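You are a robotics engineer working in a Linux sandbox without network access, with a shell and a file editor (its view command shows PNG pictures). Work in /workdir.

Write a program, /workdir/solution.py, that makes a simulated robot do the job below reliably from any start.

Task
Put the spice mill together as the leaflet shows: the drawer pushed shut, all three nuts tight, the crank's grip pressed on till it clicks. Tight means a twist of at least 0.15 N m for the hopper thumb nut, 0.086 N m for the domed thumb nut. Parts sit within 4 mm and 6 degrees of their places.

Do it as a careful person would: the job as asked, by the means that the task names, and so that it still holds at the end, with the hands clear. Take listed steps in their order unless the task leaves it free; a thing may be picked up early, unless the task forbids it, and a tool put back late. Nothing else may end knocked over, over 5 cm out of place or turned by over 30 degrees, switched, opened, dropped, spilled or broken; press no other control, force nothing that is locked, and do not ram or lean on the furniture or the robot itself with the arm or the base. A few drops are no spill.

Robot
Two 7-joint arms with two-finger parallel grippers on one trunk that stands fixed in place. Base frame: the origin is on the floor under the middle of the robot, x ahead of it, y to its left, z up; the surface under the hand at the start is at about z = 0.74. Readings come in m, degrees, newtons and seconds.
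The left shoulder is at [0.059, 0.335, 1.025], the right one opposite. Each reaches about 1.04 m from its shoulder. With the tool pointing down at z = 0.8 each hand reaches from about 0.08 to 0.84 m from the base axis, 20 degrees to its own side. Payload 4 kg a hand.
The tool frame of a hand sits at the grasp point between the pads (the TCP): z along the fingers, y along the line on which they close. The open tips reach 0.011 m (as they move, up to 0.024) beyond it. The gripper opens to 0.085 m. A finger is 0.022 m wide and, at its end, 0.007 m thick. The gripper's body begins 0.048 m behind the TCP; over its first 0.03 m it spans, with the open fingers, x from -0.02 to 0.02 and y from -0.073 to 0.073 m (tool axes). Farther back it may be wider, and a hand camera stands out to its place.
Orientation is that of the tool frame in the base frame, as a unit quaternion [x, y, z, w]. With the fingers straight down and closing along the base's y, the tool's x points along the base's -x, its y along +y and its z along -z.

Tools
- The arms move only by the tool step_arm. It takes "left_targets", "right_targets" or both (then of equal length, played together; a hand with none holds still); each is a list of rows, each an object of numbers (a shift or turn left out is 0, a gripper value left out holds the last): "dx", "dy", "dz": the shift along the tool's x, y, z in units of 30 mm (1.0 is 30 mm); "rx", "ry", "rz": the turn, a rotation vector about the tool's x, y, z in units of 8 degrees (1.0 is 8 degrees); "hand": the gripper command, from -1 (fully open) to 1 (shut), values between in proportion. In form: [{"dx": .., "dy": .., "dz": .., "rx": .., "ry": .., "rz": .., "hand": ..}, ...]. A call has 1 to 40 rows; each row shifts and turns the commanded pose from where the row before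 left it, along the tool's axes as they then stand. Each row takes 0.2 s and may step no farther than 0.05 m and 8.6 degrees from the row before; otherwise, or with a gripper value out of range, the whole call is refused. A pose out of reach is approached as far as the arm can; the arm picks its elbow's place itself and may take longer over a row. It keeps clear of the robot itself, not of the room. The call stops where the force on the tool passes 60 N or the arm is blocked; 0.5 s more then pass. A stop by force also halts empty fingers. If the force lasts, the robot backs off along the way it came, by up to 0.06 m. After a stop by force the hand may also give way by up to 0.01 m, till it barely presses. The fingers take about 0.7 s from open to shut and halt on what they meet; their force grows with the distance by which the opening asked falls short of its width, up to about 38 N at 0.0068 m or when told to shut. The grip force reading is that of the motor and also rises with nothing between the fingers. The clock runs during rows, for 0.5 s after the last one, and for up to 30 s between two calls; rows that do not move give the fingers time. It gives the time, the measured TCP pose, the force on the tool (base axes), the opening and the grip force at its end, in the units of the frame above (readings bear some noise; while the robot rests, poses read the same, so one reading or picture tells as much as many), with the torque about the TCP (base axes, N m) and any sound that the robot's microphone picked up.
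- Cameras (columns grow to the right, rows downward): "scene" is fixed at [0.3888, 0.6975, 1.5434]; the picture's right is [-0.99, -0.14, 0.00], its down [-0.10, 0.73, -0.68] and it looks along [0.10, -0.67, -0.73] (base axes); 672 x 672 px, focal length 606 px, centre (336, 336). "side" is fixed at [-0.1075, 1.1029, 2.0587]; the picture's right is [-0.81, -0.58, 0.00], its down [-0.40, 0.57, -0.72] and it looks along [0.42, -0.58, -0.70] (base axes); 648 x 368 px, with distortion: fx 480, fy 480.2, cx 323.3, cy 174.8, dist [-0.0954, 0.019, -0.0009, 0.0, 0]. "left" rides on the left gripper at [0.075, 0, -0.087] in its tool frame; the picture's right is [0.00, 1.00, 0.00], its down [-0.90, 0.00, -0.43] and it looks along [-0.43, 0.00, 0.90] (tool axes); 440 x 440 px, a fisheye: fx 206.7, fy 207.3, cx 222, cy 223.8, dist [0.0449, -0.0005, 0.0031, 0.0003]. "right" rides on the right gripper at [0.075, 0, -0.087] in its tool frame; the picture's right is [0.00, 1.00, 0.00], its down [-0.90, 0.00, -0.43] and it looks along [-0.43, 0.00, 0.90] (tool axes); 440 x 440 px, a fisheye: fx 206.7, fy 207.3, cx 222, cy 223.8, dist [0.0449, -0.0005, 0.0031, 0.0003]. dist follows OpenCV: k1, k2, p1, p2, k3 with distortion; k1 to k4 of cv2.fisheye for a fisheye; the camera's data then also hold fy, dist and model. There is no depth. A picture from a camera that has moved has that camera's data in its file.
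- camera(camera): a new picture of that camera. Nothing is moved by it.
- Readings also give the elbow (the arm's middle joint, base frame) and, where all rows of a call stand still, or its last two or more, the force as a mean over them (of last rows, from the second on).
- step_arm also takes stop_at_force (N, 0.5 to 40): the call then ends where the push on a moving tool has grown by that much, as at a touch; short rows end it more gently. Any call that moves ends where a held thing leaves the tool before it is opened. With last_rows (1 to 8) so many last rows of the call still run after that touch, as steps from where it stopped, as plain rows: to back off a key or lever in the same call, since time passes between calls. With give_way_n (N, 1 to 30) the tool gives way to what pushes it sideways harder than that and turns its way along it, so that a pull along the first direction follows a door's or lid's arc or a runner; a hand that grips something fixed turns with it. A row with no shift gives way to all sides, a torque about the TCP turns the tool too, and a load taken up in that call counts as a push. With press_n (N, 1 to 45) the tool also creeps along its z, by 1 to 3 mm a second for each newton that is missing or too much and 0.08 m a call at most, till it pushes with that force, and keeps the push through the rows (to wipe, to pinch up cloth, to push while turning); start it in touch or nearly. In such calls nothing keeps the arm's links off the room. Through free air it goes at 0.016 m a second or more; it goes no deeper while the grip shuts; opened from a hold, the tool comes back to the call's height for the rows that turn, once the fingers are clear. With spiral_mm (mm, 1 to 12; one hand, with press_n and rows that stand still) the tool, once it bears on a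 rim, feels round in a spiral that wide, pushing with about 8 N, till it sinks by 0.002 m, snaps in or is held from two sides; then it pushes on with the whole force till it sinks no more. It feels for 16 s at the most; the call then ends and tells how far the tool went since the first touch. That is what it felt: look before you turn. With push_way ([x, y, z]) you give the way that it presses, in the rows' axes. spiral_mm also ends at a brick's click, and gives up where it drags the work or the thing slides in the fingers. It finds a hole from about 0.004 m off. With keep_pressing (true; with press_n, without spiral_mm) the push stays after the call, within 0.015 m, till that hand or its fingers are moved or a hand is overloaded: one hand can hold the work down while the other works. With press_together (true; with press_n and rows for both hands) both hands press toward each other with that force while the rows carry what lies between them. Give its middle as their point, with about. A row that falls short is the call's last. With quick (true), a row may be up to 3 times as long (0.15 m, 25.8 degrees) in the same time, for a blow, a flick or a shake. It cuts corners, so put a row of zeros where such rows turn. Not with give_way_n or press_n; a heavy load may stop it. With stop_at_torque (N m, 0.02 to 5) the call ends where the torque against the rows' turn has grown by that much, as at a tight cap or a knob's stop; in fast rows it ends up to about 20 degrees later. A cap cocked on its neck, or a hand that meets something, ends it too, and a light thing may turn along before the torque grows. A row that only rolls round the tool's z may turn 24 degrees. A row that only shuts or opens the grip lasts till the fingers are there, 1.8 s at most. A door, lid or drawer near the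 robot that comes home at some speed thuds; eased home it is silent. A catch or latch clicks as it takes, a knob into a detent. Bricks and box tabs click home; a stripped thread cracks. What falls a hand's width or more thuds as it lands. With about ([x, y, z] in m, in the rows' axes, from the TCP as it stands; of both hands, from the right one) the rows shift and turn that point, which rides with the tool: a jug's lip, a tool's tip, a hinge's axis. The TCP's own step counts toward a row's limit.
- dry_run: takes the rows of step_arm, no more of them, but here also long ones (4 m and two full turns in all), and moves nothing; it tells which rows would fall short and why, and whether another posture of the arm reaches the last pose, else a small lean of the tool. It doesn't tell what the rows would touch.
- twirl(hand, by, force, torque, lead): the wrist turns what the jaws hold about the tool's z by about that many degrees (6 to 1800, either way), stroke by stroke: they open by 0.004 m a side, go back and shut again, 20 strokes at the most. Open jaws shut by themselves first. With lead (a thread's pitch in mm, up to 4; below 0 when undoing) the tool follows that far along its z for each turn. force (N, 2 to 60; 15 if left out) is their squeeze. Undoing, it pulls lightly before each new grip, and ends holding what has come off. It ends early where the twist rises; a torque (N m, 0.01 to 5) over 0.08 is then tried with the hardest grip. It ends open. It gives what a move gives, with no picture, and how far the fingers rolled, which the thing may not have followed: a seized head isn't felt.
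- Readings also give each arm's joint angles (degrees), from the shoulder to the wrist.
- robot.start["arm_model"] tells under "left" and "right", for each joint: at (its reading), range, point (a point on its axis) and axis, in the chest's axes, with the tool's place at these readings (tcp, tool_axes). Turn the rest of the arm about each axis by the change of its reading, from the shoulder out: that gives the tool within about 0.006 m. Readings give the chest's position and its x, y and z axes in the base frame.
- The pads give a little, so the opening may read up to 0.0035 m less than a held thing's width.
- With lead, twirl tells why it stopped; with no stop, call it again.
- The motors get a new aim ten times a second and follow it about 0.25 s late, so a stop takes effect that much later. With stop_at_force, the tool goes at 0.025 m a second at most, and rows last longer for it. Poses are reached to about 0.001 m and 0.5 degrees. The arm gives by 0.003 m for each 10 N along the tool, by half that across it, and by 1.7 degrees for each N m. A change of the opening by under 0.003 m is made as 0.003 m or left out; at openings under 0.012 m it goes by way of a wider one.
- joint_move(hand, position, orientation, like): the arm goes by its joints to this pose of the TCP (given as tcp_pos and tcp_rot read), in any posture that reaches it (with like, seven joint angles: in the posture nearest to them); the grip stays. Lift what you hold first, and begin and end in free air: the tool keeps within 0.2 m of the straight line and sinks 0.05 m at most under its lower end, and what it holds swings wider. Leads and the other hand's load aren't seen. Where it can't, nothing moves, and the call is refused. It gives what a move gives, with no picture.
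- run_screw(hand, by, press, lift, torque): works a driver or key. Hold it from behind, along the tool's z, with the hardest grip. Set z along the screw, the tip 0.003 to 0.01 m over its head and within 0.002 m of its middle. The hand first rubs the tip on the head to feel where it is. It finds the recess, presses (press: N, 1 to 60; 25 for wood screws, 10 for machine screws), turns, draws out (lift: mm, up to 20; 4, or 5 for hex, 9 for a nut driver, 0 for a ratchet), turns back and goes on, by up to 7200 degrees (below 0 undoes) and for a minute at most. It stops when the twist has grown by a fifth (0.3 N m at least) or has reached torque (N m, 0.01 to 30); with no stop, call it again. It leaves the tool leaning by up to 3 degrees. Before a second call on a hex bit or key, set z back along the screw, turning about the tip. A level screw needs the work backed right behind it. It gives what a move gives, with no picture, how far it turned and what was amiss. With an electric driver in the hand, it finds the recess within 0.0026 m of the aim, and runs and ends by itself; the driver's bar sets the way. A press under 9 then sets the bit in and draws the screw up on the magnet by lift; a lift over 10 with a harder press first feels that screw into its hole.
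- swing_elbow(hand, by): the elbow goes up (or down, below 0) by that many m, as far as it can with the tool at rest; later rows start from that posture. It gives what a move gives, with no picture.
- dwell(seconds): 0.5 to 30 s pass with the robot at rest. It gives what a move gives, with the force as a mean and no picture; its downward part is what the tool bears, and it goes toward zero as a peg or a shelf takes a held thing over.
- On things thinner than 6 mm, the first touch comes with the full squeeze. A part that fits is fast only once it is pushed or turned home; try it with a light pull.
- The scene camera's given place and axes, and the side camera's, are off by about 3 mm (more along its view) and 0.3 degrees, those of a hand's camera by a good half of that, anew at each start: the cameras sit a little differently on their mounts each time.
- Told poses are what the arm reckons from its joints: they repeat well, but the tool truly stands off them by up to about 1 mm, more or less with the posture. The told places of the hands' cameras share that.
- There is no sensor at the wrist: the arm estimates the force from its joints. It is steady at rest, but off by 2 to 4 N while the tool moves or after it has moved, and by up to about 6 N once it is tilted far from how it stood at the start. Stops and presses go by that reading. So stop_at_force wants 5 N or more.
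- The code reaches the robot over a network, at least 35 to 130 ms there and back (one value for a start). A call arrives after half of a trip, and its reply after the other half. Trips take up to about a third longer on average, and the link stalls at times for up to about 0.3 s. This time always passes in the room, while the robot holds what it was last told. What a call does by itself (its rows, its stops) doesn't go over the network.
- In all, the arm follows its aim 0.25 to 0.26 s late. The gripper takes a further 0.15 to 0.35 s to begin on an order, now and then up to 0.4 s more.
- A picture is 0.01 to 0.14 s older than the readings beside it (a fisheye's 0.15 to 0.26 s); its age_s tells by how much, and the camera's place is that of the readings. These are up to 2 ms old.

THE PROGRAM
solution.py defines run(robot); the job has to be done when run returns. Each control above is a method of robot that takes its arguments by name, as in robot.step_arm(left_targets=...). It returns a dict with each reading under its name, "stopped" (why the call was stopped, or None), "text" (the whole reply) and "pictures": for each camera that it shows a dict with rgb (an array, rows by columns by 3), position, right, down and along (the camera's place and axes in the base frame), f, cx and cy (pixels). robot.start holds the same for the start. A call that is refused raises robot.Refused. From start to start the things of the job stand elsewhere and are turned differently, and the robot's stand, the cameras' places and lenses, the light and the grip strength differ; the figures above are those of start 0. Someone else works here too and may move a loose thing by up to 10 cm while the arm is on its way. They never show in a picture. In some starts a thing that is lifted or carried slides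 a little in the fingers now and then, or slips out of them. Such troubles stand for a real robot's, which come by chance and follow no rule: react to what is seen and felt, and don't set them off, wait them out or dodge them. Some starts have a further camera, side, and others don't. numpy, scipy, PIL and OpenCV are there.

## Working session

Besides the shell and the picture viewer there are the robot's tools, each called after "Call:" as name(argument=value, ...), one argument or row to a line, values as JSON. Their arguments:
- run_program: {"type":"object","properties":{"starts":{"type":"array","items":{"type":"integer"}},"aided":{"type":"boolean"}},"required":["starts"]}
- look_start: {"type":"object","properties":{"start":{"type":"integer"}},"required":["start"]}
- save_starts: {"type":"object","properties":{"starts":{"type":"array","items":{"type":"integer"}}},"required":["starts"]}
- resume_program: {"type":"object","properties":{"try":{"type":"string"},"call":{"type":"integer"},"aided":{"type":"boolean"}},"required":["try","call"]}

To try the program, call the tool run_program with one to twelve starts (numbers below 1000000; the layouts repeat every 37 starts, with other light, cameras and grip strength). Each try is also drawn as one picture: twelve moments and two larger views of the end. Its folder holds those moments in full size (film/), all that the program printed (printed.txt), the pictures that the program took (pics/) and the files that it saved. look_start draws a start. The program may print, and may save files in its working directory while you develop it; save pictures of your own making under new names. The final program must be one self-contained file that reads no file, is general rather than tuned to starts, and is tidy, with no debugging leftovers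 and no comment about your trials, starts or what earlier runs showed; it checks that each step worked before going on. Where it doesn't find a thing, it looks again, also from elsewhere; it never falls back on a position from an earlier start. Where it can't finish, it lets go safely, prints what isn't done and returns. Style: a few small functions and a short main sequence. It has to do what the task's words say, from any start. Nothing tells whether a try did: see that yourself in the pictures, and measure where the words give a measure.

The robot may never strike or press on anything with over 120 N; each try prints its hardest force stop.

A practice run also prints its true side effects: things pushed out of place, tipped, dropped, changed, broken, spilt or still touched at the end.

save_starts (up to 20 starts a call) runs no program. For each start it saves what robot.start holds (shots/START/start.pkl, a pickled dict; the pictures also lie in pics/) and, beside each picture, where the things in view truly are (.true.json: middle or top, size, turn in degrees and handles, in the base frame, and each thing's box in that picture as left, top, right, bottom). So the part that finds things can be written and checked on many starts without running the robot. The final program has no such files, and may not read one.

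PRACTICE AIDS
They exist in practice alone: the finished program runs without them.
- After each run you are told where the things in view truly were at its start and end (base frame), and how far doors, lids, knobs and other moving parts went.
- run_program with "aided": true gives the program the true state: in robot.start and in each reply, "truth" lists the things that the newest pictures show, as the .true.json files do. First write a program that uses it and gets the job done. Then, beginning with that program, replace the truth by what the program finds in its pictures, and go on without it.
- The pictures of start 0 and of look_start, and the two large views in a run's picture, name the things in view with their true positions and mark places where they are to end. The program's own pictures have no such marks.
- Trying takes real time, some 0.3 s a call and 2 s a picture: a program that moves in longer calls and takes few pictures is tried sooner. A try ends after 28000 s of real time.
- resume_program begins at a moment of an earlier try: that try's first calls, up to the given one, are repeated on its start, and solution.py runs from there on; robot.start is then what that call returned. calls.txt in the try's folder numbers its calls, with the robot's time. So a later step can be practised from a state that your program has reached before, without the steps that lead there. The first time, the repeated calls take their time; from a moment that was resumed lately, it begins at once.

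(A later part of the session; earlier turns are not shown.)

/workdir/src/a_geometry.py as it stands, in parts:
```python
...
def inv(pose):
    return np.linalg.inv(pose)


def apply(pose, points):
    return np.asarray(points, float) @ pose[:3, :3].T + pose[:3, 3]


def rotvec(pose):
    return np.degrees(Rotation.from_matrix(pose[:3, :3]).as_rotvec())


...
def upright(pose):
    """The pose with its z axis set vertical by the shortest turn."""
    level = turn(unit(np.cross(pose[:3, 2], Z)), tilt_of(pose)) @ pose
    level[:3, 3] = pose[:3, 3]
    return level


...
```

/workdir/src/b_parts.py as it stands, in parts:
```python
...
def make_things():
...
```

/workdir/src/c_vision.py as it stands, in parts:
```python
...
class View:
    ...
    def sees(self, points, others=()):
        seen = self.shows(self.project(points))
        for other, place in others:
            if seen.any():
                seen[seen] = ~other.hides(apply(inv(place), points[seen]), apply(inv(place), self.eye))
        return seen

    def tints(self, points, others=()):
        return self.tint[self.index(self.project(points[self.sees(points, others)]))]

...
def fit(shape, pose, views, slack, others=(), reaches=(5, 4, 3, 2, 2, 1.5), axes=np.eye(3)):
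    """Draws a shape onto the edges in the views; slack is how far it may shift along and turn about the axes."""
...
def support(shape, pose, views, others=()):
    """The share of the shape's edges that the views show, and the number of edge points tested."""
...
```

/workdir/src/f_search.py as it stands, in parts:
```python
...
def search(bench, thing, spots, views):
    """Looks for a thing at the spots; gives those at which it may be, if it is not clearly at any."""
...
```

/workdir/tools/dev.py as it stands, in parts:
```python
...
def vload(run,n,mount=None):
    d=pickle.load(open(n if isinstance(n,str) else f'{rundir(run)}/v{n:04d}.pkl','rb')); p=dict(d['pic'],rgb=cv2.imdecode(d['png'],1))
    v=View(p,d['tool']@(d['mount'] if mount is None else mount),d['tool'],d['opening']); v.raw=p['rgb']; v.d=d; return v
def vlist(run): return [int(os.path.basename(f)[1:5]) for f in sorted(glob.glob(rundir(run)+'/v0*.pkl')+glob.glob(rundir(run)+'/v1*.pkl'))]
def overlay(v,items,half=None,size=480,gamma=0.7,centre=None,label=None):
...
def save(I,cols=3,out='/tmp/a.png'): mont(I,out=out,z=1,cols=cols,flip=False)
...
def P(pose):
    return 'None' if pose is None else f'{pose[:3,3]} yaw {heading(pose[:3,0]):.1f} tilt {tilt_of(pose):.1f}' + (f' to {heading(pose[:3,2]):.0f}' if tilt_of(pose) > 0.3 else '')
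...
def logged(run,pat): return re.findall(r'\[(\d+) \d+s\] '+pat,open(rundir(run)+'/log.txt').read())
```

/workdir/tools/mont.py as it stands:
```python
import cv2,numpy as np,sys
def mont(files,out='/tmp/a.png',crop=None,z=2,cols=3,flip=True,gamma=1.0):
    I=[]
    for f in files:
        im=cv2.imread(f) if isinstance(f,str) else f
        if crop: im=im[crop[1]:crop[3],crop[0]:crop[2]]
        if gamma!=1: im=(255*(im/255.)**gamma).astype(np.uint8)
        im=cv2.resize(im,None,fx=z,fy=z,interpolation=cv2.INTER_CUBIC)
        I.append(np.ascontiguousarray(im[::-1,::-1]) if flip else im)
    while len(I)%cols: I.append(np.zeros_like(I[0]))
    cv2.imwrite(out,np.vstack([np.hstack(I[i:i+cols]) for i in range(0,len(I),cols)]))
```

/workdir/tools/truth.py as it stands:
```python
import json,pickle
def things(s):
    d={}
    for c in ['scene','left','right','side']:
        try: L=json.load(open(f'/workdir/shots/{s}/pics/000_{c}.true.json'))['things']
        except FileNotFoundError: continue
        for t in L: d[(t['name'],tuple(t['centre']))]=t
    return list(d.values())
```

View /tmp/a.png

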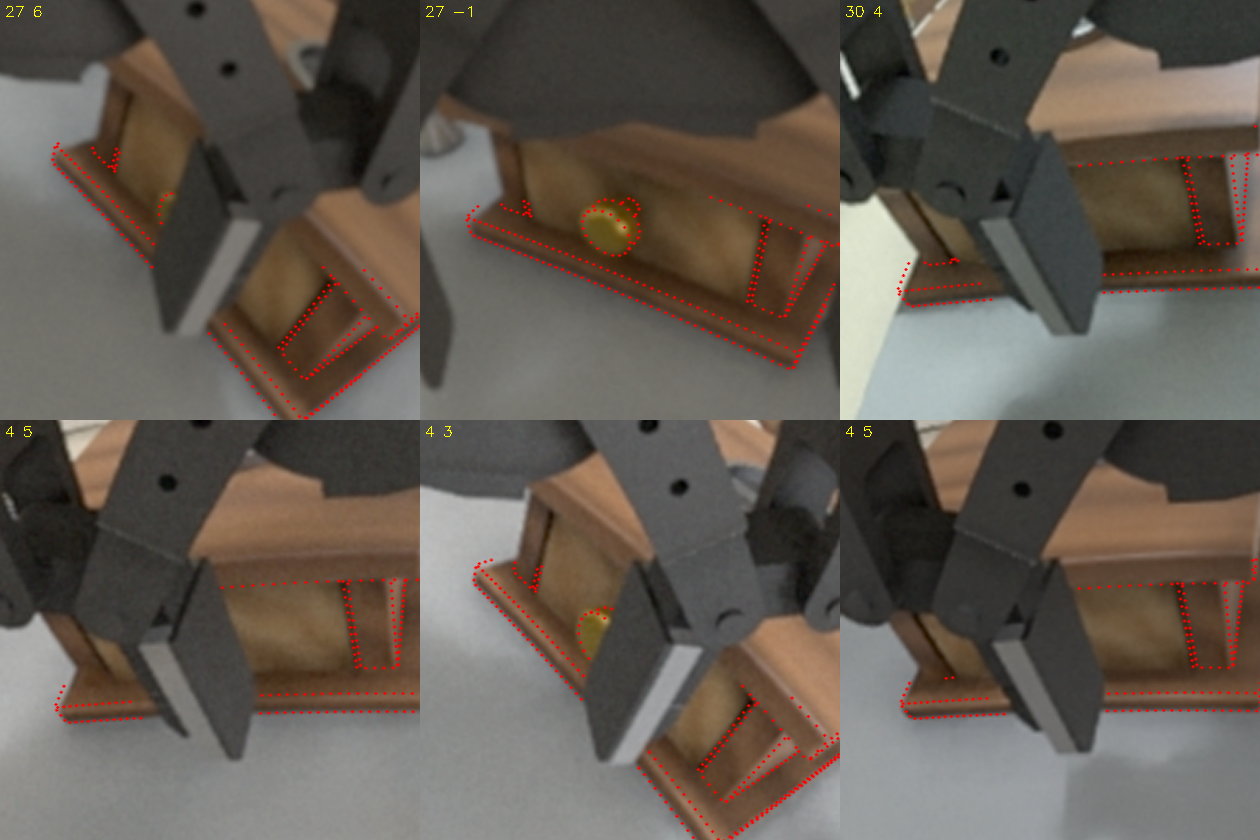

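```bash
cd /workdir; sed -n '/\[199 /,/\[410 /p' runs/027_start0/log.txt | grep -v "confirm \(hopper\|grip\|domed\|crank\|ring\|spindle\|first\|second\)" | cut -c1-170 | head -42; sed -n '222,231p' runs/027_start0/calllog.txt | cut -c1-250; echo; sed -n '/\[101 /,/\[155 /p' runs/027_start1/log.txt | cut -c1-150 | head -24; sed -n '/\[698 /,$p' runs/027_start3/log.txt | cut -c1-150;  sed -n '705,709p' runs/027_start3/calllog.txt | cut -c1-250; cat /tmp/p0 | grep -c layout
```

```text
[199 289s] confirm case 0.77 moved [ 1.4  0.7 -0. ] 0.3 err [1.2 0.3 0.4] tilt 0 dyaw -0.5 
[199 289s] openness 0.09
[199 289s] plan_site [547.6  74.9 752. ] yaw 144.0 tilt 0.0 [] 5s
[199 289s] pick case left [665.5 123.9 752. ] yaw 75.5 tilt 0.0
[204 300s] confirm case 0.83 moved [-1.2  0.5  0. ] 0.3 err [0.  0.8 0.4] tilt 0 dyaw -0.2 
[206 302s] confirm case 0.82 moved [ 0.  -0.1  0. ] 0.0 err [0.  0.7 0.4] tilt 0 dyaw -0.2 
[211 309s] in hand case [ 0.3  0.1 -0.3] [-0.2  0.3 -0.1] support 0.70 408 w 52.0 err [0.1 0.5 0.9] tilt 0 dyaw -0.3
[215 314s] in hand case [-0.8 -0.1 -0.1] [ 0.2 -0.5  0.1] support 0.79 364 w 52.0 err [0.  0.4 1.2] tilt 0 dyaw -0.4
[220 320s] confirm case 0.85 moved [ 0.3 -0.4  0. ] 0.1 err [ 0.3 -0.6  0.4] tilt 0 dyaw 0.1 
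[220 320s] plan_site stay [] 5s
[220 320s] checkpoint 01
[220 320s] STEP slide the drawer in
[220 320s] plan_move drawer left from [686.  338.9 752. ] yaw -3.5 tilt 0.0 to [487.8 294.7 752. ] yaw -20.0 tilt 0.0 leans 0 0 3s
[220 320s] pick drawer left [686.  338.9 752. ] yaw -3.5 tilt 0.0
[225 334s] confirm drawer 0.75 moved [0.1 0.6 0. ] 0.0 err [0.9 0.8 0.1] tilt 0 dyaw -0.5 
[227 336s] confirm drawer 0.76 moved [-0.2 -0.1  0. ] 0.0 err [0.7 0.7 0.1] tilt 0 dyaw -0.6 
[231 342s] TROUBLE the drawer slipped out of the fingers ['insert_drawer', 'fetch', 'set_aside', 'pick', 'rise', 'line', 'follow', 'check_load']
Trouble: the drawer slipped out of the fingers
[271 386s] confirm case 0.59 moved [ 1.9 -3.5 -0. ] 0.1 err [ 2.2 -4.1  0.4] tilt 0 dyaw 0.2 
[271 386s] search drawer [685.3 339.1 752. ] yaw -3.5 tilt 0.0 0.68 err [0.1 0.5 0.1] tilt 0 dyaw -0.5 
[271 386s] search second nut None   [array([369.9, 106.5, 748. ]), array([476.2, -69.5, 760. ])]
[290 425s] search second nut None   [array([369.9, 106.5, 748. ])]
[305 452s] search second nut None   
[305 452s] plan_move drawer left from [685.3 339.1 752. ] yaw -3.5 tilt 0.0 to [487.8 294.7 752. ] yaw -20.0 tilt 0.0 leans 0 0 3s
[305 452s] pick drawer left [685.3 339.1 752. ] yaw -3.5 tilt 0.0
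[310 465s] confirm drawer 0.77 moved [ 0.2  0.2 -0. ] 0.1 err [0.3 0.7 0.1] tilt 0 dyaw -0.4 
[312 467s] confirm drawer 0.77 moved [-0.1 -0.   0. ] 0.1 err [0.2 0.7 0.1] tilt 0 dyaw -0.5 
[317 473s] in hand drawer [-0.1  0.1 -0.1] [ 0.3  0.5 -0. ] support 0.71 271 w 4.8 err [ 0.6 -0.2  0.6] tilt 0 dyaw 0.5
[321 479s] in hand drawer [-0.  -0.1  0. ] [ 0.2 -0.2  0.1] support 0.72 273 w 4.8 err [ 0.3  0.5 -0. ] tilt 1 dyaw 0.2
[326 485s] confirm drawer 0.77 moved [ 0.6 -0.1  0. ] 0.3 err [0.8 0.4 0.1] tilt 0 dyaw -0.3 
[326 485s] plan_move drawer left from [488.4 294.6 752. ] yaw -20.3 tilt 0.0 to [487.8 294.7 752. ] yaw -20.0 tilt 0.0 leans 0 0 3s
[326 485s] pick drawer left [488.4 294.6 752. ] yaw -20.3 tilt 0.0
[331 492s] confirm drawer 0.74 moved [ 0.3 -0.1 -0. ] 0.3 err [1.  0.3 0.1] tilt 0 dyaw -0.6 
[333 494s] confirm drawer 0.74 moved [-0.  0.  0.] 0.2 err [1.  0.4 0.1] tilt 0 dyaw -0.4 
[338 500s] in hand drawer [-0.2 -0.   0. ] [ 0.2  0.6 -0.3] support 0.74 273 w 4.8 err [0.2 0.7 0. ] tilt 0 dyaw -0.1
[342 502s] in hand drawer [-0. -0.  0.] [ 0.  0. -0.] support 0.74 273 w 4.8 err [ 0.8 -0.3 -0.5] tilt 0 dyaw -0.2
[347 509s] confirm drawer 0.73 moved [0.8 0.  0. ] 0.7 err [ 0.8 -0.4  0.1] tilt 0 dyaw -0.7 
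[347 509s] plan_move drawer left from [488.5 294.8 752. ] yaw -20.7 tilt 0.0 to [487.8 294.7 752. ] yaw -20.0 tilt 0.0 leans 0 0 3s
[347 509s] pick drawer left [488.5 294.8 752. ] yaw -20.7 tilt 0.0
[352 515s] confirm drawer 0.74 moved [0.  0.3 0. ] 0.1 err [ 0.9 -0.2  0.1] tilt 0 dyaw -0.8 
[354 517s] confirm drawer 0.73 moved [-0.   0.2 -0. ] 0.1 err [0.8 0.  0.1] tilt 0 dyaw -0.7 
[359 523s] in hand drawer [-0.3  0.  -0. ] [0.2 0.6 0. ] support 0.74 272 w 4.8 err [ 0.8 -0.   0.5] tilt 0 dyaw 0.3
274 401.3 step_arm {'right_targets': 15} p=[369.6 102.  790.5] w=85.2 F=[0.0, 0.3, 0.6] T=[0.08, -0.08, 0.06] j=[ 44  48 -18  87  18  48  21]  
275 402.2 joint_move {'hand': 'right'} p=[369.6 101.7 790.7] w=85.2 F=[0.1, 0.1, 0.7] T=[0.09, -0.08, 0.06] j=[ 44  48 -18  87  18  48  21]  
277 403.6 step_arm {'right_targets': 1} p=[369.6 101.8 790.7] w=85.2 F=[0.1, 0.2, 0.6] T=[0.08, -0.07, 0.06] j=[ 44  48 -18  87  18  48  21]  
278 dry 'every row is in reach'
279 408.4 step_arm {'right_targets': 20} p=[364.6 143.9 790.9] w=85.2 F=[0.9, 0.5, 1.1] T=[-0.01, 0.08, 0.1] j=[ 34  59 -46  78  45  62 122]  
280 409.3 joint_move {'hand': 'right'} p=[364.6 144.  791.2] w=85.2 F=[0.8, 0.4, 1.0] T=[0.04, 0.06, 0.07] j=[ 34  59 -46  78  45  62 122]  
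282 dry 'every row is in reach'
283 416.5 step_arm {'right_targets': 29} p=[ 329.7 -420.3 1040.2] w=85.2 F=[-0.7, 0.5, -0.5] T=[-0.02, 0.0, 0.1] j=[-36  -2 -16 110   0  72  80]  
284 417.4 joint_move {'hand': 'right'} p=[ 329.8 -420.1 1040.4] w=85.2 F=[0.2, 0.9, -0.2] T=[-0.05, 0.15, 0.19] j=[-36  -2 -16 109   0  72  80]  
285 418.4 joint_move {'hand': 'right'} p=[ 329.8 -420.1 1040.4] w=85.2 F=[0.1, 0.8, -0.2] T=[-0.04, 0.14, 0.19] j=[-36  -2 -16 109   0  72  80]  

[101 173s] confirm case 0.78 moved [ 0.1 -0.2 -0. ] 0.1 err [ 0.1 -1.6  0.4] tilt 0 dyaw 0.2 
[101 173s] plan_site stay [] 7s
[101 173s] checkpoint 01
[101 173s] STEP slide the drawer in
[101 173s] pick drawer left [473.5 354.5 752. ] yaw 66.7 tilt 0.0
[110 196s] confirm drawer 0.69 moved [-0.2  0.7 -0. ] 0.0 err [0.4 1.2 0.1] tilt 0 dyaw -0.3 
[112 198s] confirm drawer 0.66 moved [ 0. -0. -0.] 0.1 err [0.4 1.2 0.1] tilt 0 dyaw -0.2 
[117 204s] in hand drawer [-0.5  0.1  0. ] [-0.1 -0.4  0.1] support 0.74 183 w 4.9 err [ 0.6  1.  -0.6] tilt 0 dyaw -0.3
[121 212s] in hand drawer [-0.3 -0.1 -0.1] [-0.1 -1.5 -0.1] support 0.69 184 w 4.9 err [ 0.7 -0.9  0.6] tilt 1 dyaw 0.2
[121 212s] confirm case 0.75 moved [2.3 0.9 0. ] 0.1 err [ 2.4 -0.7  0.4] tilt 0 dyaw 0.2 
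[123 214s] in hand drawer [-0.  0. -0.] [-0.  -0.1  0. ] support 0.69 185 w 4.9 err [ 1.1 -1.3 -0.4] tilt 2 dyaw 0.2
[123 214s] confirm case 0.75 moved [-1.1 -0.5 -0. ] 0.2 err [ 1.3 -1.2  0.4] tilt 0 dyaw 0.1 
[126 218s] in hand drawer [-0.2  0.   0.1] [ 0.1 -0.2 -0. ] support 0.65 185 w 4.9 err [ 1.1 -0.3  0.1] tilt 2 dyaw 0.2
[126 218s] confirm case 0.75 moved [11.4 -0.1  0. ] 2.0 err [ 2.7 -0.3  0.4] tilt 0 dyaw 0.0 
[128 220s] in hand drawer [ 0.1 -0.1 -0.1] [0.1 0.1 0. ] support 0.66 184 w 4.9 err [ 0.9 -0.6  0.4] tilt 2 dyaw 0.1
[128 220s] confirm case 0.74 moved [ 0.2 -0.   0. ] 0.1 err [ 2.8 -0.3  0.4] tilt 0 dyaw 0.1 
[130 221s] in hand drawer [ 0. -0. -0.] [-0.  0.  0.] support 0.68 184 w 4.9 err [ 0.8 -0.7  0.4] tilt 2 dyaw 0.2
[130 221s] confirm case 0.74 moved [-0.2 -0.2  0. ] 0.0 err [ 2.7 -0.6  0.4] tilt 0 dyaw 0.1 
[133 225s] in hand drawer [-0.1  0.1  0.1] [-0.1 -0.1 -0. ] support 0.64 189 w 5.3 err [ 0.6 -0.6  0.5] tilt 2 dyaw 0.3
[133 225s] confirm case 0.74 moved [11.3 -1.2  0. ] 2.2 err [ 1.9 -0.7  0.4] tilt 0 dyaw -0.1 
[135 227s] in hand drawer [ 0.1 -0.1 -0.1] [0.1 0.1 0. ] support 0.67 184 w 4.9 err [ 0.7 -0.8  0. ] tilt 2 dyaw -0.1
[135 227s] confirm case 0.76 moved [ 0.7 -0.2  0. ] 0.0 err [ 2.6 -1.   0.4] tilt 0 dyaw -0.1 
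[137 229s] in hand drawer [-0. -0. -0.] [-0.1 -0.1  0. ] support 0.66 184 w 4.9 err [ 0.7 -0.8 -0.1] tilt 2 dyaw -0.1
[137 229s] confirm case 0.76 moved [-0.6  0.4  0. ] 0.0 err [ 2.  -0.6  0.4] tilt 0 dyaw -0.1 
[698 936s] confirm case 0.69 moved [ 0.2 -0.7  0. ] 0.0 err [ 1.5 -0.5  0.4] tilt 0 dyaw -0.3 
[698 936s] openness 0.20
[698 936s] plan_site [519.7  77.2 752. ] yaw -150.9 tilt 0.0 [] 4s
[698 936s] pick case left [556.1 127.1 752. ] yaw -172.3 tilt 0.0
[703 949s] confirm case 0.80 moved [ 0.4  0.4 -0. ] 0.1 err [ 1.2 -0.9  0.4] tilt 0 dyaw 179.6 
[705 951s] confirm case 0.79 moved [-0.3  0.2 -0. ] 0.0 err [ 0.9 -0.7  0.4] tilt 0 dyaw 179.5 
[709 957s] TROUBLE the case slipped out of the fingers ['insert_drawer', 'place_case', 'pick', 'rise', 'line', 'follow', 'check_load']
Trouble: the case slipped out of the fingers
[709 957s] GAVE UP slide the drawer in
[709 957s] END
36
```

```bash
cd /workdir; grep -E "^(229|230|231) " runs/027_start0/calllog.txt | cut -c1-300; grep -E "^(707|708|709) " runs/027_start3/calllog.txt | cut -c1-300; echo; grep -E "^(11[3-9]|12[0-6]) " runs/027_start1/calllog.txt | cut -c1-200; cat /tmp/p0 | awk '/^layout/{printf "\n%s %s:", $1,$2; next} /carry/{printf " CARRY"; next} /crank yaw/{printf " [cr %s %s]", $3,$7; next} /TROUBLE/{printf " %s",$0; next} /move/{gsub(/first |second |domed /,"",$0); printf " %s(%s %s)", $2,$5,$7; next} {printf " %s",$1}'
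```

```text
229 339.4 joint_move {'hand': 'left'} p=[689.1 388.9 807.2] w=18.7 F=[0.1, 2.7, 0.2] T=[-0.5, -0.04, 0.29] j=[-7 56 -4 60  4 63  7]  
230 340.8 step_arm {'left_targets': 1} p=[689.2 388.9 807.2] w=4.8 F=[0.0, 2.6, 0.4] T=[-0.48, -0.06, 0.28] j=[-7 56 -4 60  4 63  7]  
231 342.4 step_arm {'left_targets': 4} p=[689.1 388.9 822.1] w=0.0 F=[0.6, 2.3, -1.9] T=[-0.5, 0.04, 0.01] j=[-7 56 -4 60  4 65  7] stopped in row 4 (left hand): the held thing left the tool; the commanded pose is now the measured one 
707 953.7 joint_move {'hand': 'left'} p=[556.7 127.8 839.4] w=66.3 F=[1.1, -1.1, 0.5] T=[-0.02, 0.29, 0.36] j=[  4  47 -34  83  29  58  38]  
708 955.5 step_arm {'left_targets': 1} p=[556.3 127.7 839.5] w=51.9 F=[-0.5, -1.4, -0.1] T=[0.02, 0.08, 0.3] j=[  4  47 -34  83  29  58  38]  
709 957.4 step_arm {'left_targets': 4} p=[556.4 127.8 854.2] w=40.2 F=[-0.1, -0.2, -0.1] T=[-0.09, 0.05, 0.43] j=[  3  46 -34  82  28  60  39] stopped in row 4 (left hand): the held thing left the tool; the commanded pose is now the measured one 

113 200.2 step_arm {'left_targets': 5, 'stop_at_force': 7} p=[528.3 357.9 800.8] w=19.6 F=[-0.3, 1.1, -0.6] T=[-0.12, -0.13, 0.11] j=[  3  39  10 101 -10  41 -54]  
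114 201.0 joint_move {'hand': 'left'} p=[528.3 357.9 801.1] w=19.6 F=[-0.3, 1.1, -0.7] T=[-0.12, -0.1, 0.12] j=[  3  39  10 101 -10  41 -54]  
115 202.2 step_arm {'left_targets': 1} p=[528.3 358.  801.1] w=4.9 F=[-0.5, 1.4, -0.5] T=[-0.15, -0.15, 0.11] j=[  3  39  10 101 -10  41 -54]  
116 203.6 step_arm {'left_targets': 4} p=[527.8 358.  815.5] w=4.9 F=[-0.5, 1.6, -1.0] T=[-0.05, -0.24, 0.08] j=[  3  38  11 100 -10  43 -54]  
118 dry 'every row is in reach'
119 211.6 step_arm {'left_targets': 30} p=[295.9  93.8 810.1] w=4.9 F=[-0.1, 0.0, 0.2] T=[0.16, 0.1, 0.06] j=[ 25  30 -26 126  26  29  19]  
120 212.4 joint_move {'hand': 'left'} p=[295.7  94.2 810.8] w=4.9 F=[-0.3, -0.1, -0.3] T=[0.2, 0.04, 0.04] j=[ 25  30 -26 126  26  29  19]  
122 214.1 joint_move {'hand': 'left'} p=[306.   95.4 810.2] w=4.9 F=[-2.4, 0.3, -1.6] T=[0.0, -0.53, -0.1] j=[ 22  30 -27 125  26  28  21]  
124 215.6 joint_move {'hand': 'left'} p=[305.   95.2 810.9] w=4.9 F=[-0.8, 0.7, -1.4] T=[-0.04, -0.31, -0.07] j=[ 22  30 -27 126  26  28  21]  
125 217.6 step_arm {'left_targets': 7, 'stop_at_force': 6} p=[323.9  95.5 810.7] w=4.9 F=[-1.0, 0.6, -1.1] T=[-0.07, -0.27, 0.17] j=[ 20  31 -27 123  26  29  23]  

layout 0: CARRY nut(91->90 1/0) nut(90->0 40/50) [cr -45 left]   TROUBLE there is no way to take hold of the crank 21s
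layout 1: CARRY ring(29->0 9/20) nut(0->0 10/10) [cr 45 right] crank(0->0 15/15) grip(79->0 39/40) 23s
layout 2: CARRY spindle(55->0 5/60) [cr 150 left] crank(0->0 15/15) grip(78->0 38/40) 22s
layout 3: CARRY ring(18->0 6/20) hopper(0->0 15/15) nut(0->0 10/10) [cr 135 left] grip(82->80 2/0) grip(80->0 40/40) 25s
layout 4: hopper(10->0 10/0) nut(0->0 10/10) [cr 30 right]   TROUBLE there is no way to take hold of the grip 20s
layout 5: CARRY spindle(98->0 48/50) hopper(5->0 5/0) [cr 45 right] crank(0->0 15/15) grip(79->80 41/40) grip(80->0 40/40) 33s
layout 6: CARRY [cr 135 left] grip(78->0 38/40) 25s
layout 7: nut(0->0 0/0) spindle(97->98 13/12) spindle(98->0 48/50) [cr 30 right] grip(78->0 38/40) 28s
layout 8: CARRY spindle(98->98 2/2) spindle(98->0 48/50) hopper(12->0 12/0) [cr -135 left] grip(79->0 39/40) 23s
layout 9: nut(0->0 0/0) spindle(98->98 2/2) spindle(98->0 48/50) [cr 30 right] grip(80->0 40/40) 30s
layout 10: drawer(0->0 0/0) CARRY [cr 45 left] grip(79->0 39/40) 22s
layout 11: drawer(0->0 0/0) CARRY drawer(0->0 0/0) ring(0->0 10/10) [cr -45 left] grip(78->0 38/40) 28s
layout 12: CARRY drawer(0->0 0/0) ring(28->0 3/30) [cr 135 left] nut(89->90 1/0) nut(90->0 60/30) grip(78->0 28/50) 24s
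layout 13: CARRY ring(14->0 9/20) nut(0->0 10/10) [cr 45 left] grip(82->0 42/40) 23s
layout 14: spindle(99->98 2/2) spindle(98->0 38/60) [cr 135 right] nut(90->90 0/0) nut(90->0 50/40)   TROUBLE there is no way to take hold of the grip 15s
layout 15: CARRY drawer(9->0 9/0) [cr -135 left]   TROUBLE there is no way to take hold of the crank 16s
layout 16:   TROUBLE there is no room for the case 153s
layout 17: spindle(0->0 0/0) CARRY hopper(0->0 45/45) nut(0->0 10/10) nut(0->0 0/0) [cr 135 right] crank(0->0 30/30) nut(151->90 31/30) nut(90->0 50/40) grip(66->0 36/30) 109s
layout 18: nut(90->0 40/50) [cr 135 right] grip(79->80 11/10) grip(80->0 30/50) 31s
layout 19: grip(80->80 10/10) nut(0->0 0/0) CARRY hopper(0->0 30/30) hopper(0->0 15/15) hopper(0->0 15/15) hopper(0->0 15/15) hopper(0->0 15/15)   TROUBLE loop hopper 33s
layout 20: ring(19->0 3/20) nut(89->0 39/50) [cr -135 left] grip(79->80 11/10) grip(80->0 40/40) 26s
layout 21: CARRY [cr -135 left]   TROUBLE there is no way to take hold of the crank 13s
layout 22: nut(0->0 0/0) ring(33->0 3/30) spindle(70->98 10/18) spindle(98->0 48/50) [cr 135 right] grip(79->0 39/40) 21s
layout 23: nut(0->0 0/0) nut(0->0 0/0) CARRY ring(32->0 8/40) spindle(0->0 20/20) hopper(0->0 15/15) nut(0->0 10/10) [cr 150 left] grip(78->0 38/40) 92s
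layout 24: ring(16->0 8/10) spindle(70->98 10/18) spindle(98->0 38/60) [cr -135 left] nut(151->90 31/30) nut(90->0 50/40) grip(78->0 28/50) 19s
layout 25: CARRY spindle(0->0 10/10) [cr -135 left] grip(79->80 11/10) grip(80->0 30/50) 35s
layout 26: spindle(0->0 0/0) CARRY nut(0->0 10/10) [cr -45 left] grip(80->0 40/40) 25s
layout 28: CARRY hopper(20->0 20/0) [cr 45 left] grip(137->80 3/60) grip(80->0 40/40) 21s
layout 29: CARRY ring(17->0 8/10) nut(180->90 30/60) nut(90->0 40/50) [cr 135 left] grip(78->0 38/40) 26s
layout 30: CARRY [cr -135 left] nut(0->0 20/20) grip(79->80 1/0) grip(80->0 40/40) 82s
layout 31: nut(0->0 0/0) [cr -135 right] crank(2->0 2/0) nut(119->90 9/20) nut(90->0 60/30) grip(81->0 31/50) 22s
layout 32: nut(0->0 20/20) nut(90->90 0/0) nut(90->0 40/50) nut(90->0 40/50) [cr 30 right] grip(82->0 32/50) 24s
layout 33: spindle(68->98 12/18) spindle(98->0 38/60) hopper(7->0 7/0) nut(90->0 50/40) [cr 150 left] grip(137->80 27/30) grip(80->0 30/50) 18s
layout 34: CARRY nut(0->0 20/20) [cr 60 left] grip(79->0 39/40) 18s
layout 35: ring(27->0 21/10) [cr 135 left] grip(76->80 14/10) grip(80->0 40/40) 16s
layout 36: CARRY ring(28->0 8/30) [cr -135 left] crank(0->0 30/30) grip(80->0 30/50) 19s
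```

```bash
cd /workdir; cat > /tmp/t.py <<'E'
import sys,re; sys.path.insert(0,'/workdir/tools')
from dev import *
T=make_things(); I=[]; run='027_start1'
for n in (117,121,123):
    v=vload(run,n); d=v.tool@v.d['in_hand']; c=v.d['poses']['case']
    x=[x for x in v.d['truth'] if x['name']=='mill drawer'][0]; print(n,{k:x[k] for k in x if k not in('box','name')},P(d), rotvec(upright(d)@inv(d)))
    I.append(overlay(v,[(T['drawer'].shape,d)]+([(T['case'].shape,c)] if n>117 else []),size=660,half=170,centre=(260,200),label=n))
save(I,cols=3)
E
python3 /tmp/t.py
```

```text
117 {'centre': [0.48, 0.351, 0.789], 'size': [0.092, 0.122, 0.044], 'yaw': 67.0, 'tilt': 0, 'foot_top_z': [0.767, 0.811]} [472.67 355.27 766.37] yaw 66.9 tilt 0.0 [-0.04  0.03  0.  ]
121 {'centre': [0.336, 0.119, 0.783], 'size': [0.092, 0.122, 0.044], 'yaw': -90.0, 'tilt': 1, 'foot_top_z': [0.761, 0.806]} [345.21 118.79 761.54] yaw -89.8 tilt 0.1 [ 0.03 -0.05  0.  ]
123 {'centre': [0.346, 0.12, 0.783], 'size': [0.092, 0.122, 0.044], 'yaw': -90.0, 'tilt': 2, 'foot_top_z': [0.76, 0.807]} [355.68 119.29 760.57] yaw -89.7 tilt 0.3 [-0.26 -0.07  0.  ]
```

View /tmp/a.png

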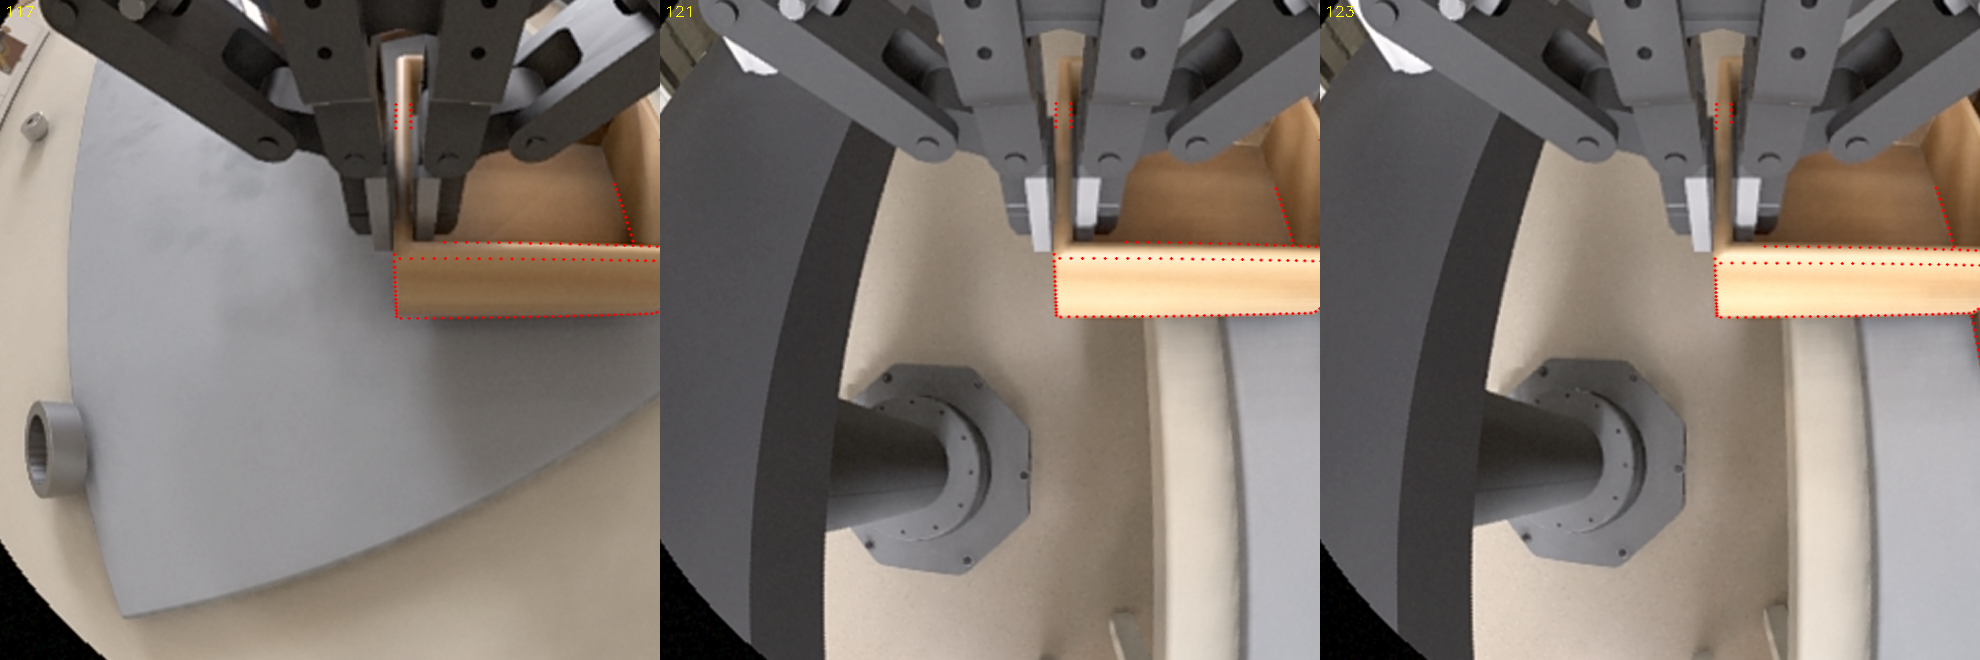

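```bash
cd /workdir; for s in 0 3 30; do echo "== $s"; grep -E "in hand|pick " runs/027_start$s/log.txt | python3 -c "
import sys,re,numpy as np
for l in sys.stdin:
    m=re.search(r'err \[(.*?)\] tilt (\d+)',l)
    if not m: print('|',l.split()[0][1:],l.split()[3],end=' '); continue
    e=np.array(m[1].split(),float); print('%.1f/%s'%(np.linalg.norm(e),m[2]),end=' ')
"; echo; done
```

```text
== 0
| 199 case 1.0/0 1.3/0 | 220 drawer | 305 drawer 0.9/0 0.6/1 | 326 drawer 0.7/0 1.0/0 | 347 drawer 0.9/0 0.8/0 | 368 drawer 0.7/0 0.9/0 | 389 drawer 0.7/0 1.0/0 | 484 drawer 0.4/0 0.7/1 | 505 drawer 1.7/0 1.1/1 | 526 drawer | 577 drawer 0.9/0 0.9/0 | 602 drawer 1.5/0 0.6/1 | 623 drawer 1.4/0 0.9/1 | 644 drawer 1.0/0 1.5/1 | 665 drawer 0.9/0 0.7/0 | 761 drawer 0.9/0 0.7/0 | 783 drawer 1.0/0 0.6/0 | 804 drawer 1.0/0 0.7/0 | 825 drawer 1.6/0 1.1/1 | 846 drawer 0.8/0 0.9/1 | 907 drawer 1.5/0 0.6/1 | 932 drawer 1.4/0 1.4/1 | 953 drawer 1.5/0 0.4/1 | 974 drawer 1.1/0 0.4/0 | 995 drawer 0.1/0 0.8/0 
== 3
| 76 case 1.5/0 1.9/0 | 97 drawer 1.4/0 2.8/4 2.2/4 2.4/4 3.3/4 2.7/4 2.8/4 2.6/4 2.5/4 3.3/4 3.1/4 2.7/4 2.3/4 2.5/4 2.1/4 1.9/3 5.7/8 | 209 case 0.9/0 0.7/0 | 230 drawer 0.7/0 1.2/1 1.3/0 1.1/0 1.4/1 1.2/0 0.8/0 1.1/1 1.0/1 1.2/1 0.9/1 0.7/1 1.1/1 1.3/1 1.3/1 1.2/1 1.4/1 | 336 drawer 0.9/0 1.4/0 0.9/0 0.8/0 1.1/1 0.8/1 0.8/1 0.5/1 1.3/1 1.1/1 0.5/1 0.7/1 1.0/1 1.1/1 1.1/1 1.5/1 1.0/1 | 448 case 1.7/0 1.3/0 | 469 drawer 0.6/0 2.9/4 2.5/2 1.8/2 1.2/1 1.7/1 2.0/1 2.2/1 1.6/1 1.1/1 3.9/1 3.5/1 4.2/1 3.8/1 3.7/2 3.3/2 3.6/2 | 581 drawer 1.1/0 2.4/2 1.4/1 2.0/1 1.6/1 0.5/1 1.2/1 1.1/1 1.4/1 1.5/1 0.5/1 0.3/1 1.6/1 1.7/1 0.7/1 1.4/1 1.0/1 | 698 case 
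== 30
| 72 case 1.4/0 0.5/0 | 93 drawer 1.1/0 1.1/1 1.2/1 1.1/1 0.9/0 1.1/1 0.9/1 0.6/1 0.4/1 0.8/1 0.4/1 1.6/1 0.9/1 0.4/1 0.5/1 1.6/1 0.8/1 | 205 case 1.2/0 0.6/0 | 230 drawer 0.2/0 1.1/0 1.3/0 0.4/0 1.2/0 0.4/0 1.0/0 0.8/0 1.0/0 1.2/0 0.7/0 0.4/0 
```

```bash
cd /workdir; grep -E "in hand" runs/027_start3/log.txt | sed -n '3,6p;57,61p;74,77p' | cut -c1-150; cat > /tmp/t.py <<'E'
import sys,re; sys.path.insert(0,'/workdir/tools')
from dev import *
T=make_things(); I=[]; run='027_start3'
N=[int(n) for n,_ in logged(run,r'in hand (\w+)')]
for n in (N[2],N[3],N[56],N[57],N[73],N[74]):
    v=vload(run,n); d=v.tool@v.d['in_hand']; c=v.d['poses']['case']
    I.append(overlay(v,[(T['drawer'].shape,d)],size=440,half=220,centre=(220,220),label=n))
save([I[k] for k in (0,2,4,1,3,5)],cols=3)
E
python3 /tmp/t.py
```

```text
[109 178s] in hand drawer [-0.4 -0.2 -0.2] [-0.1 -1.  -0. ] support 0.74 183 w 4.7 err [ 0.6 -0.7  1. ] tilt 0 dyaw 0.4
[113 185s] in hand drawer [ 0.9  0.  -0. ] [ 0.  -0.1  0.2] support 0.53 185 w 4.7 err [ 1.  -0.9  2.4] tilt 4 dyaw 0.1
[115 187s] in hand drawer [0.1 0.  0. ] [-0.   0.1 -0. ] support 0.52 185 w 4.7 err [ 0.8 -0.6  2. ] tilt 4 dyaw 0.1
[118 190s] in hand drawer [-0.   0.1  0. ] [-0.1 -0.1 -0. ] support 0.53 185 w 4.7 err [ 1.4 -0.3  1.9] tilt 4 dyaw 0.3
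[464 627s] in hand case [-0.1 -0.  -0.1] [ 0.  -0.1  0. ] support 0.77 433 w 51.9 err [-0.2  1.2  0.4] tilt 0 dyaw 0.3
[481 652s] in hand drawer [-0.5  0.   0.1] [-0.5 -0.9 -0.4] support 0.68 183 w 4.7 err [-0.6  0.2  0.1] tilt 0 dyaw 1.0
[485 660s] in hand drawer [0.7 0.2 0.1] [-0.   1.3  0.3] support 0.47 183 w 4.7 err [-0.8  1.1  2.6] tilt 4 dyaw -0.2
[487 662s] in hand drawer [1.2 0.2 0.2] [-0.3  1.  -0.1] support 0.60 184 w 4.7 err [0.7 0.3 2.4] tilt 2 dyaw -0.2
[490 665s] in hand drawer [0.1 0.1 0.2] [-0.2  0.2 -0.1] support 0.61 184 w 4.7 err [0.6 0.6 1.6] tilt 2 dyaw 0.8
[524 706s] in hand drawer [0.2 0.  0.1] [-0.5  0.6 -0.1] support 0.62 188 w 4.7 err [-1.9  0.1  3.1] tilt 2 dyaw 1.1
[593 800s] in hand drawer [-0.6 -0.1 -0.1] [-0.2 -0.3 -0.3] support 0.73 177 w 4.7 err [-1.   0.3  0.2] tilt 0 dyaw 0.5
[597 811s] in hand drawer [0.9 0.3 0.2] [-0.1  0.9 -0. ] support 0.64 185 w 4.7 err [0.6 1.1 2. ] tilt 2 dyaw -0.3
[599 812s] in hand drawer [0.1 0.1 0.1] [-0.1  0.2 -0. ] support 0.66 185 w 4.7 err [0.2 0.8 1.1] tilt 1 dyaw -0.3
```

View /tmp/a.png

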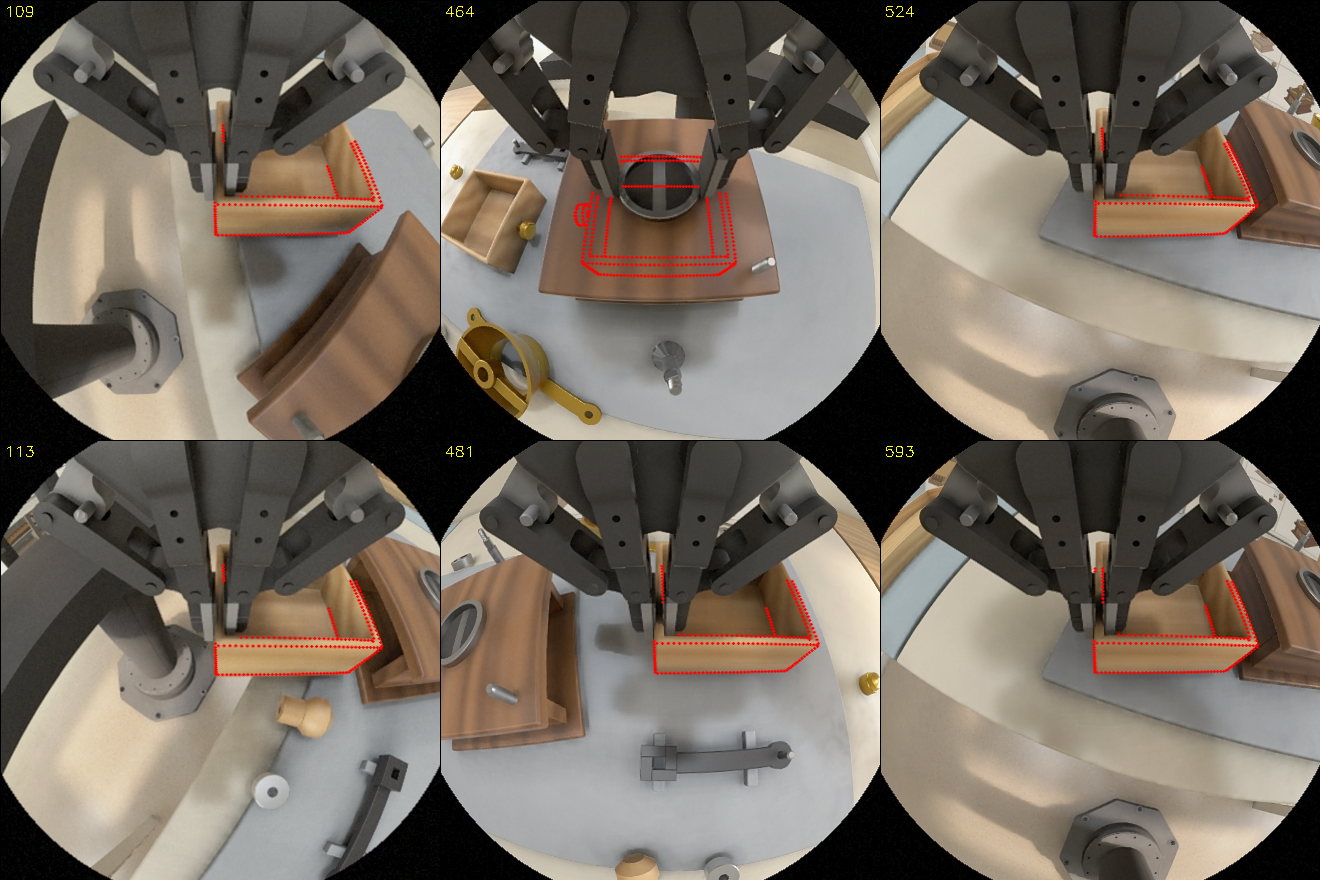

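```bash
cd /workdir; cat > /tmp/t.py <<'E'
import sys,re; sys.path.insert(0,'/workdir/tools')
from dev import *
T=make_things(); I=[]; run='027_start0'; t=T['second nut']
p=vload(run,67).d['poses']; p=[q for q in (p['first nut'],p['second nut']) if q[0,3]<380][0]; print(P(p))
for n in [n for n in vlist(run) if 231<n<306]:
    v=vload(run,n)
    if v.sees(p[None,:3,3])[0] and np.linalg.norm(v.eye-p[:3,3])<330:
        q=fit(t.shape,p,[v],[2,2,.7,2,2,5],(),(3,2,1.5)); I.append(overlay(v,[(t.shape,q)],size=300,half=30,gamma=1,label='%d %.2f %s'%(n,support(t.shape,q,[v])[0],np.median(v.tints(apply(q,t.shape.skin*.85+.15*t.shape.middle)),0))))
save(I,cols=5)
E
python3 /tmp/t.py
```

```text
[361.33 101.2  749.63] yaw -4.9 tilt 78.1 to 64
```

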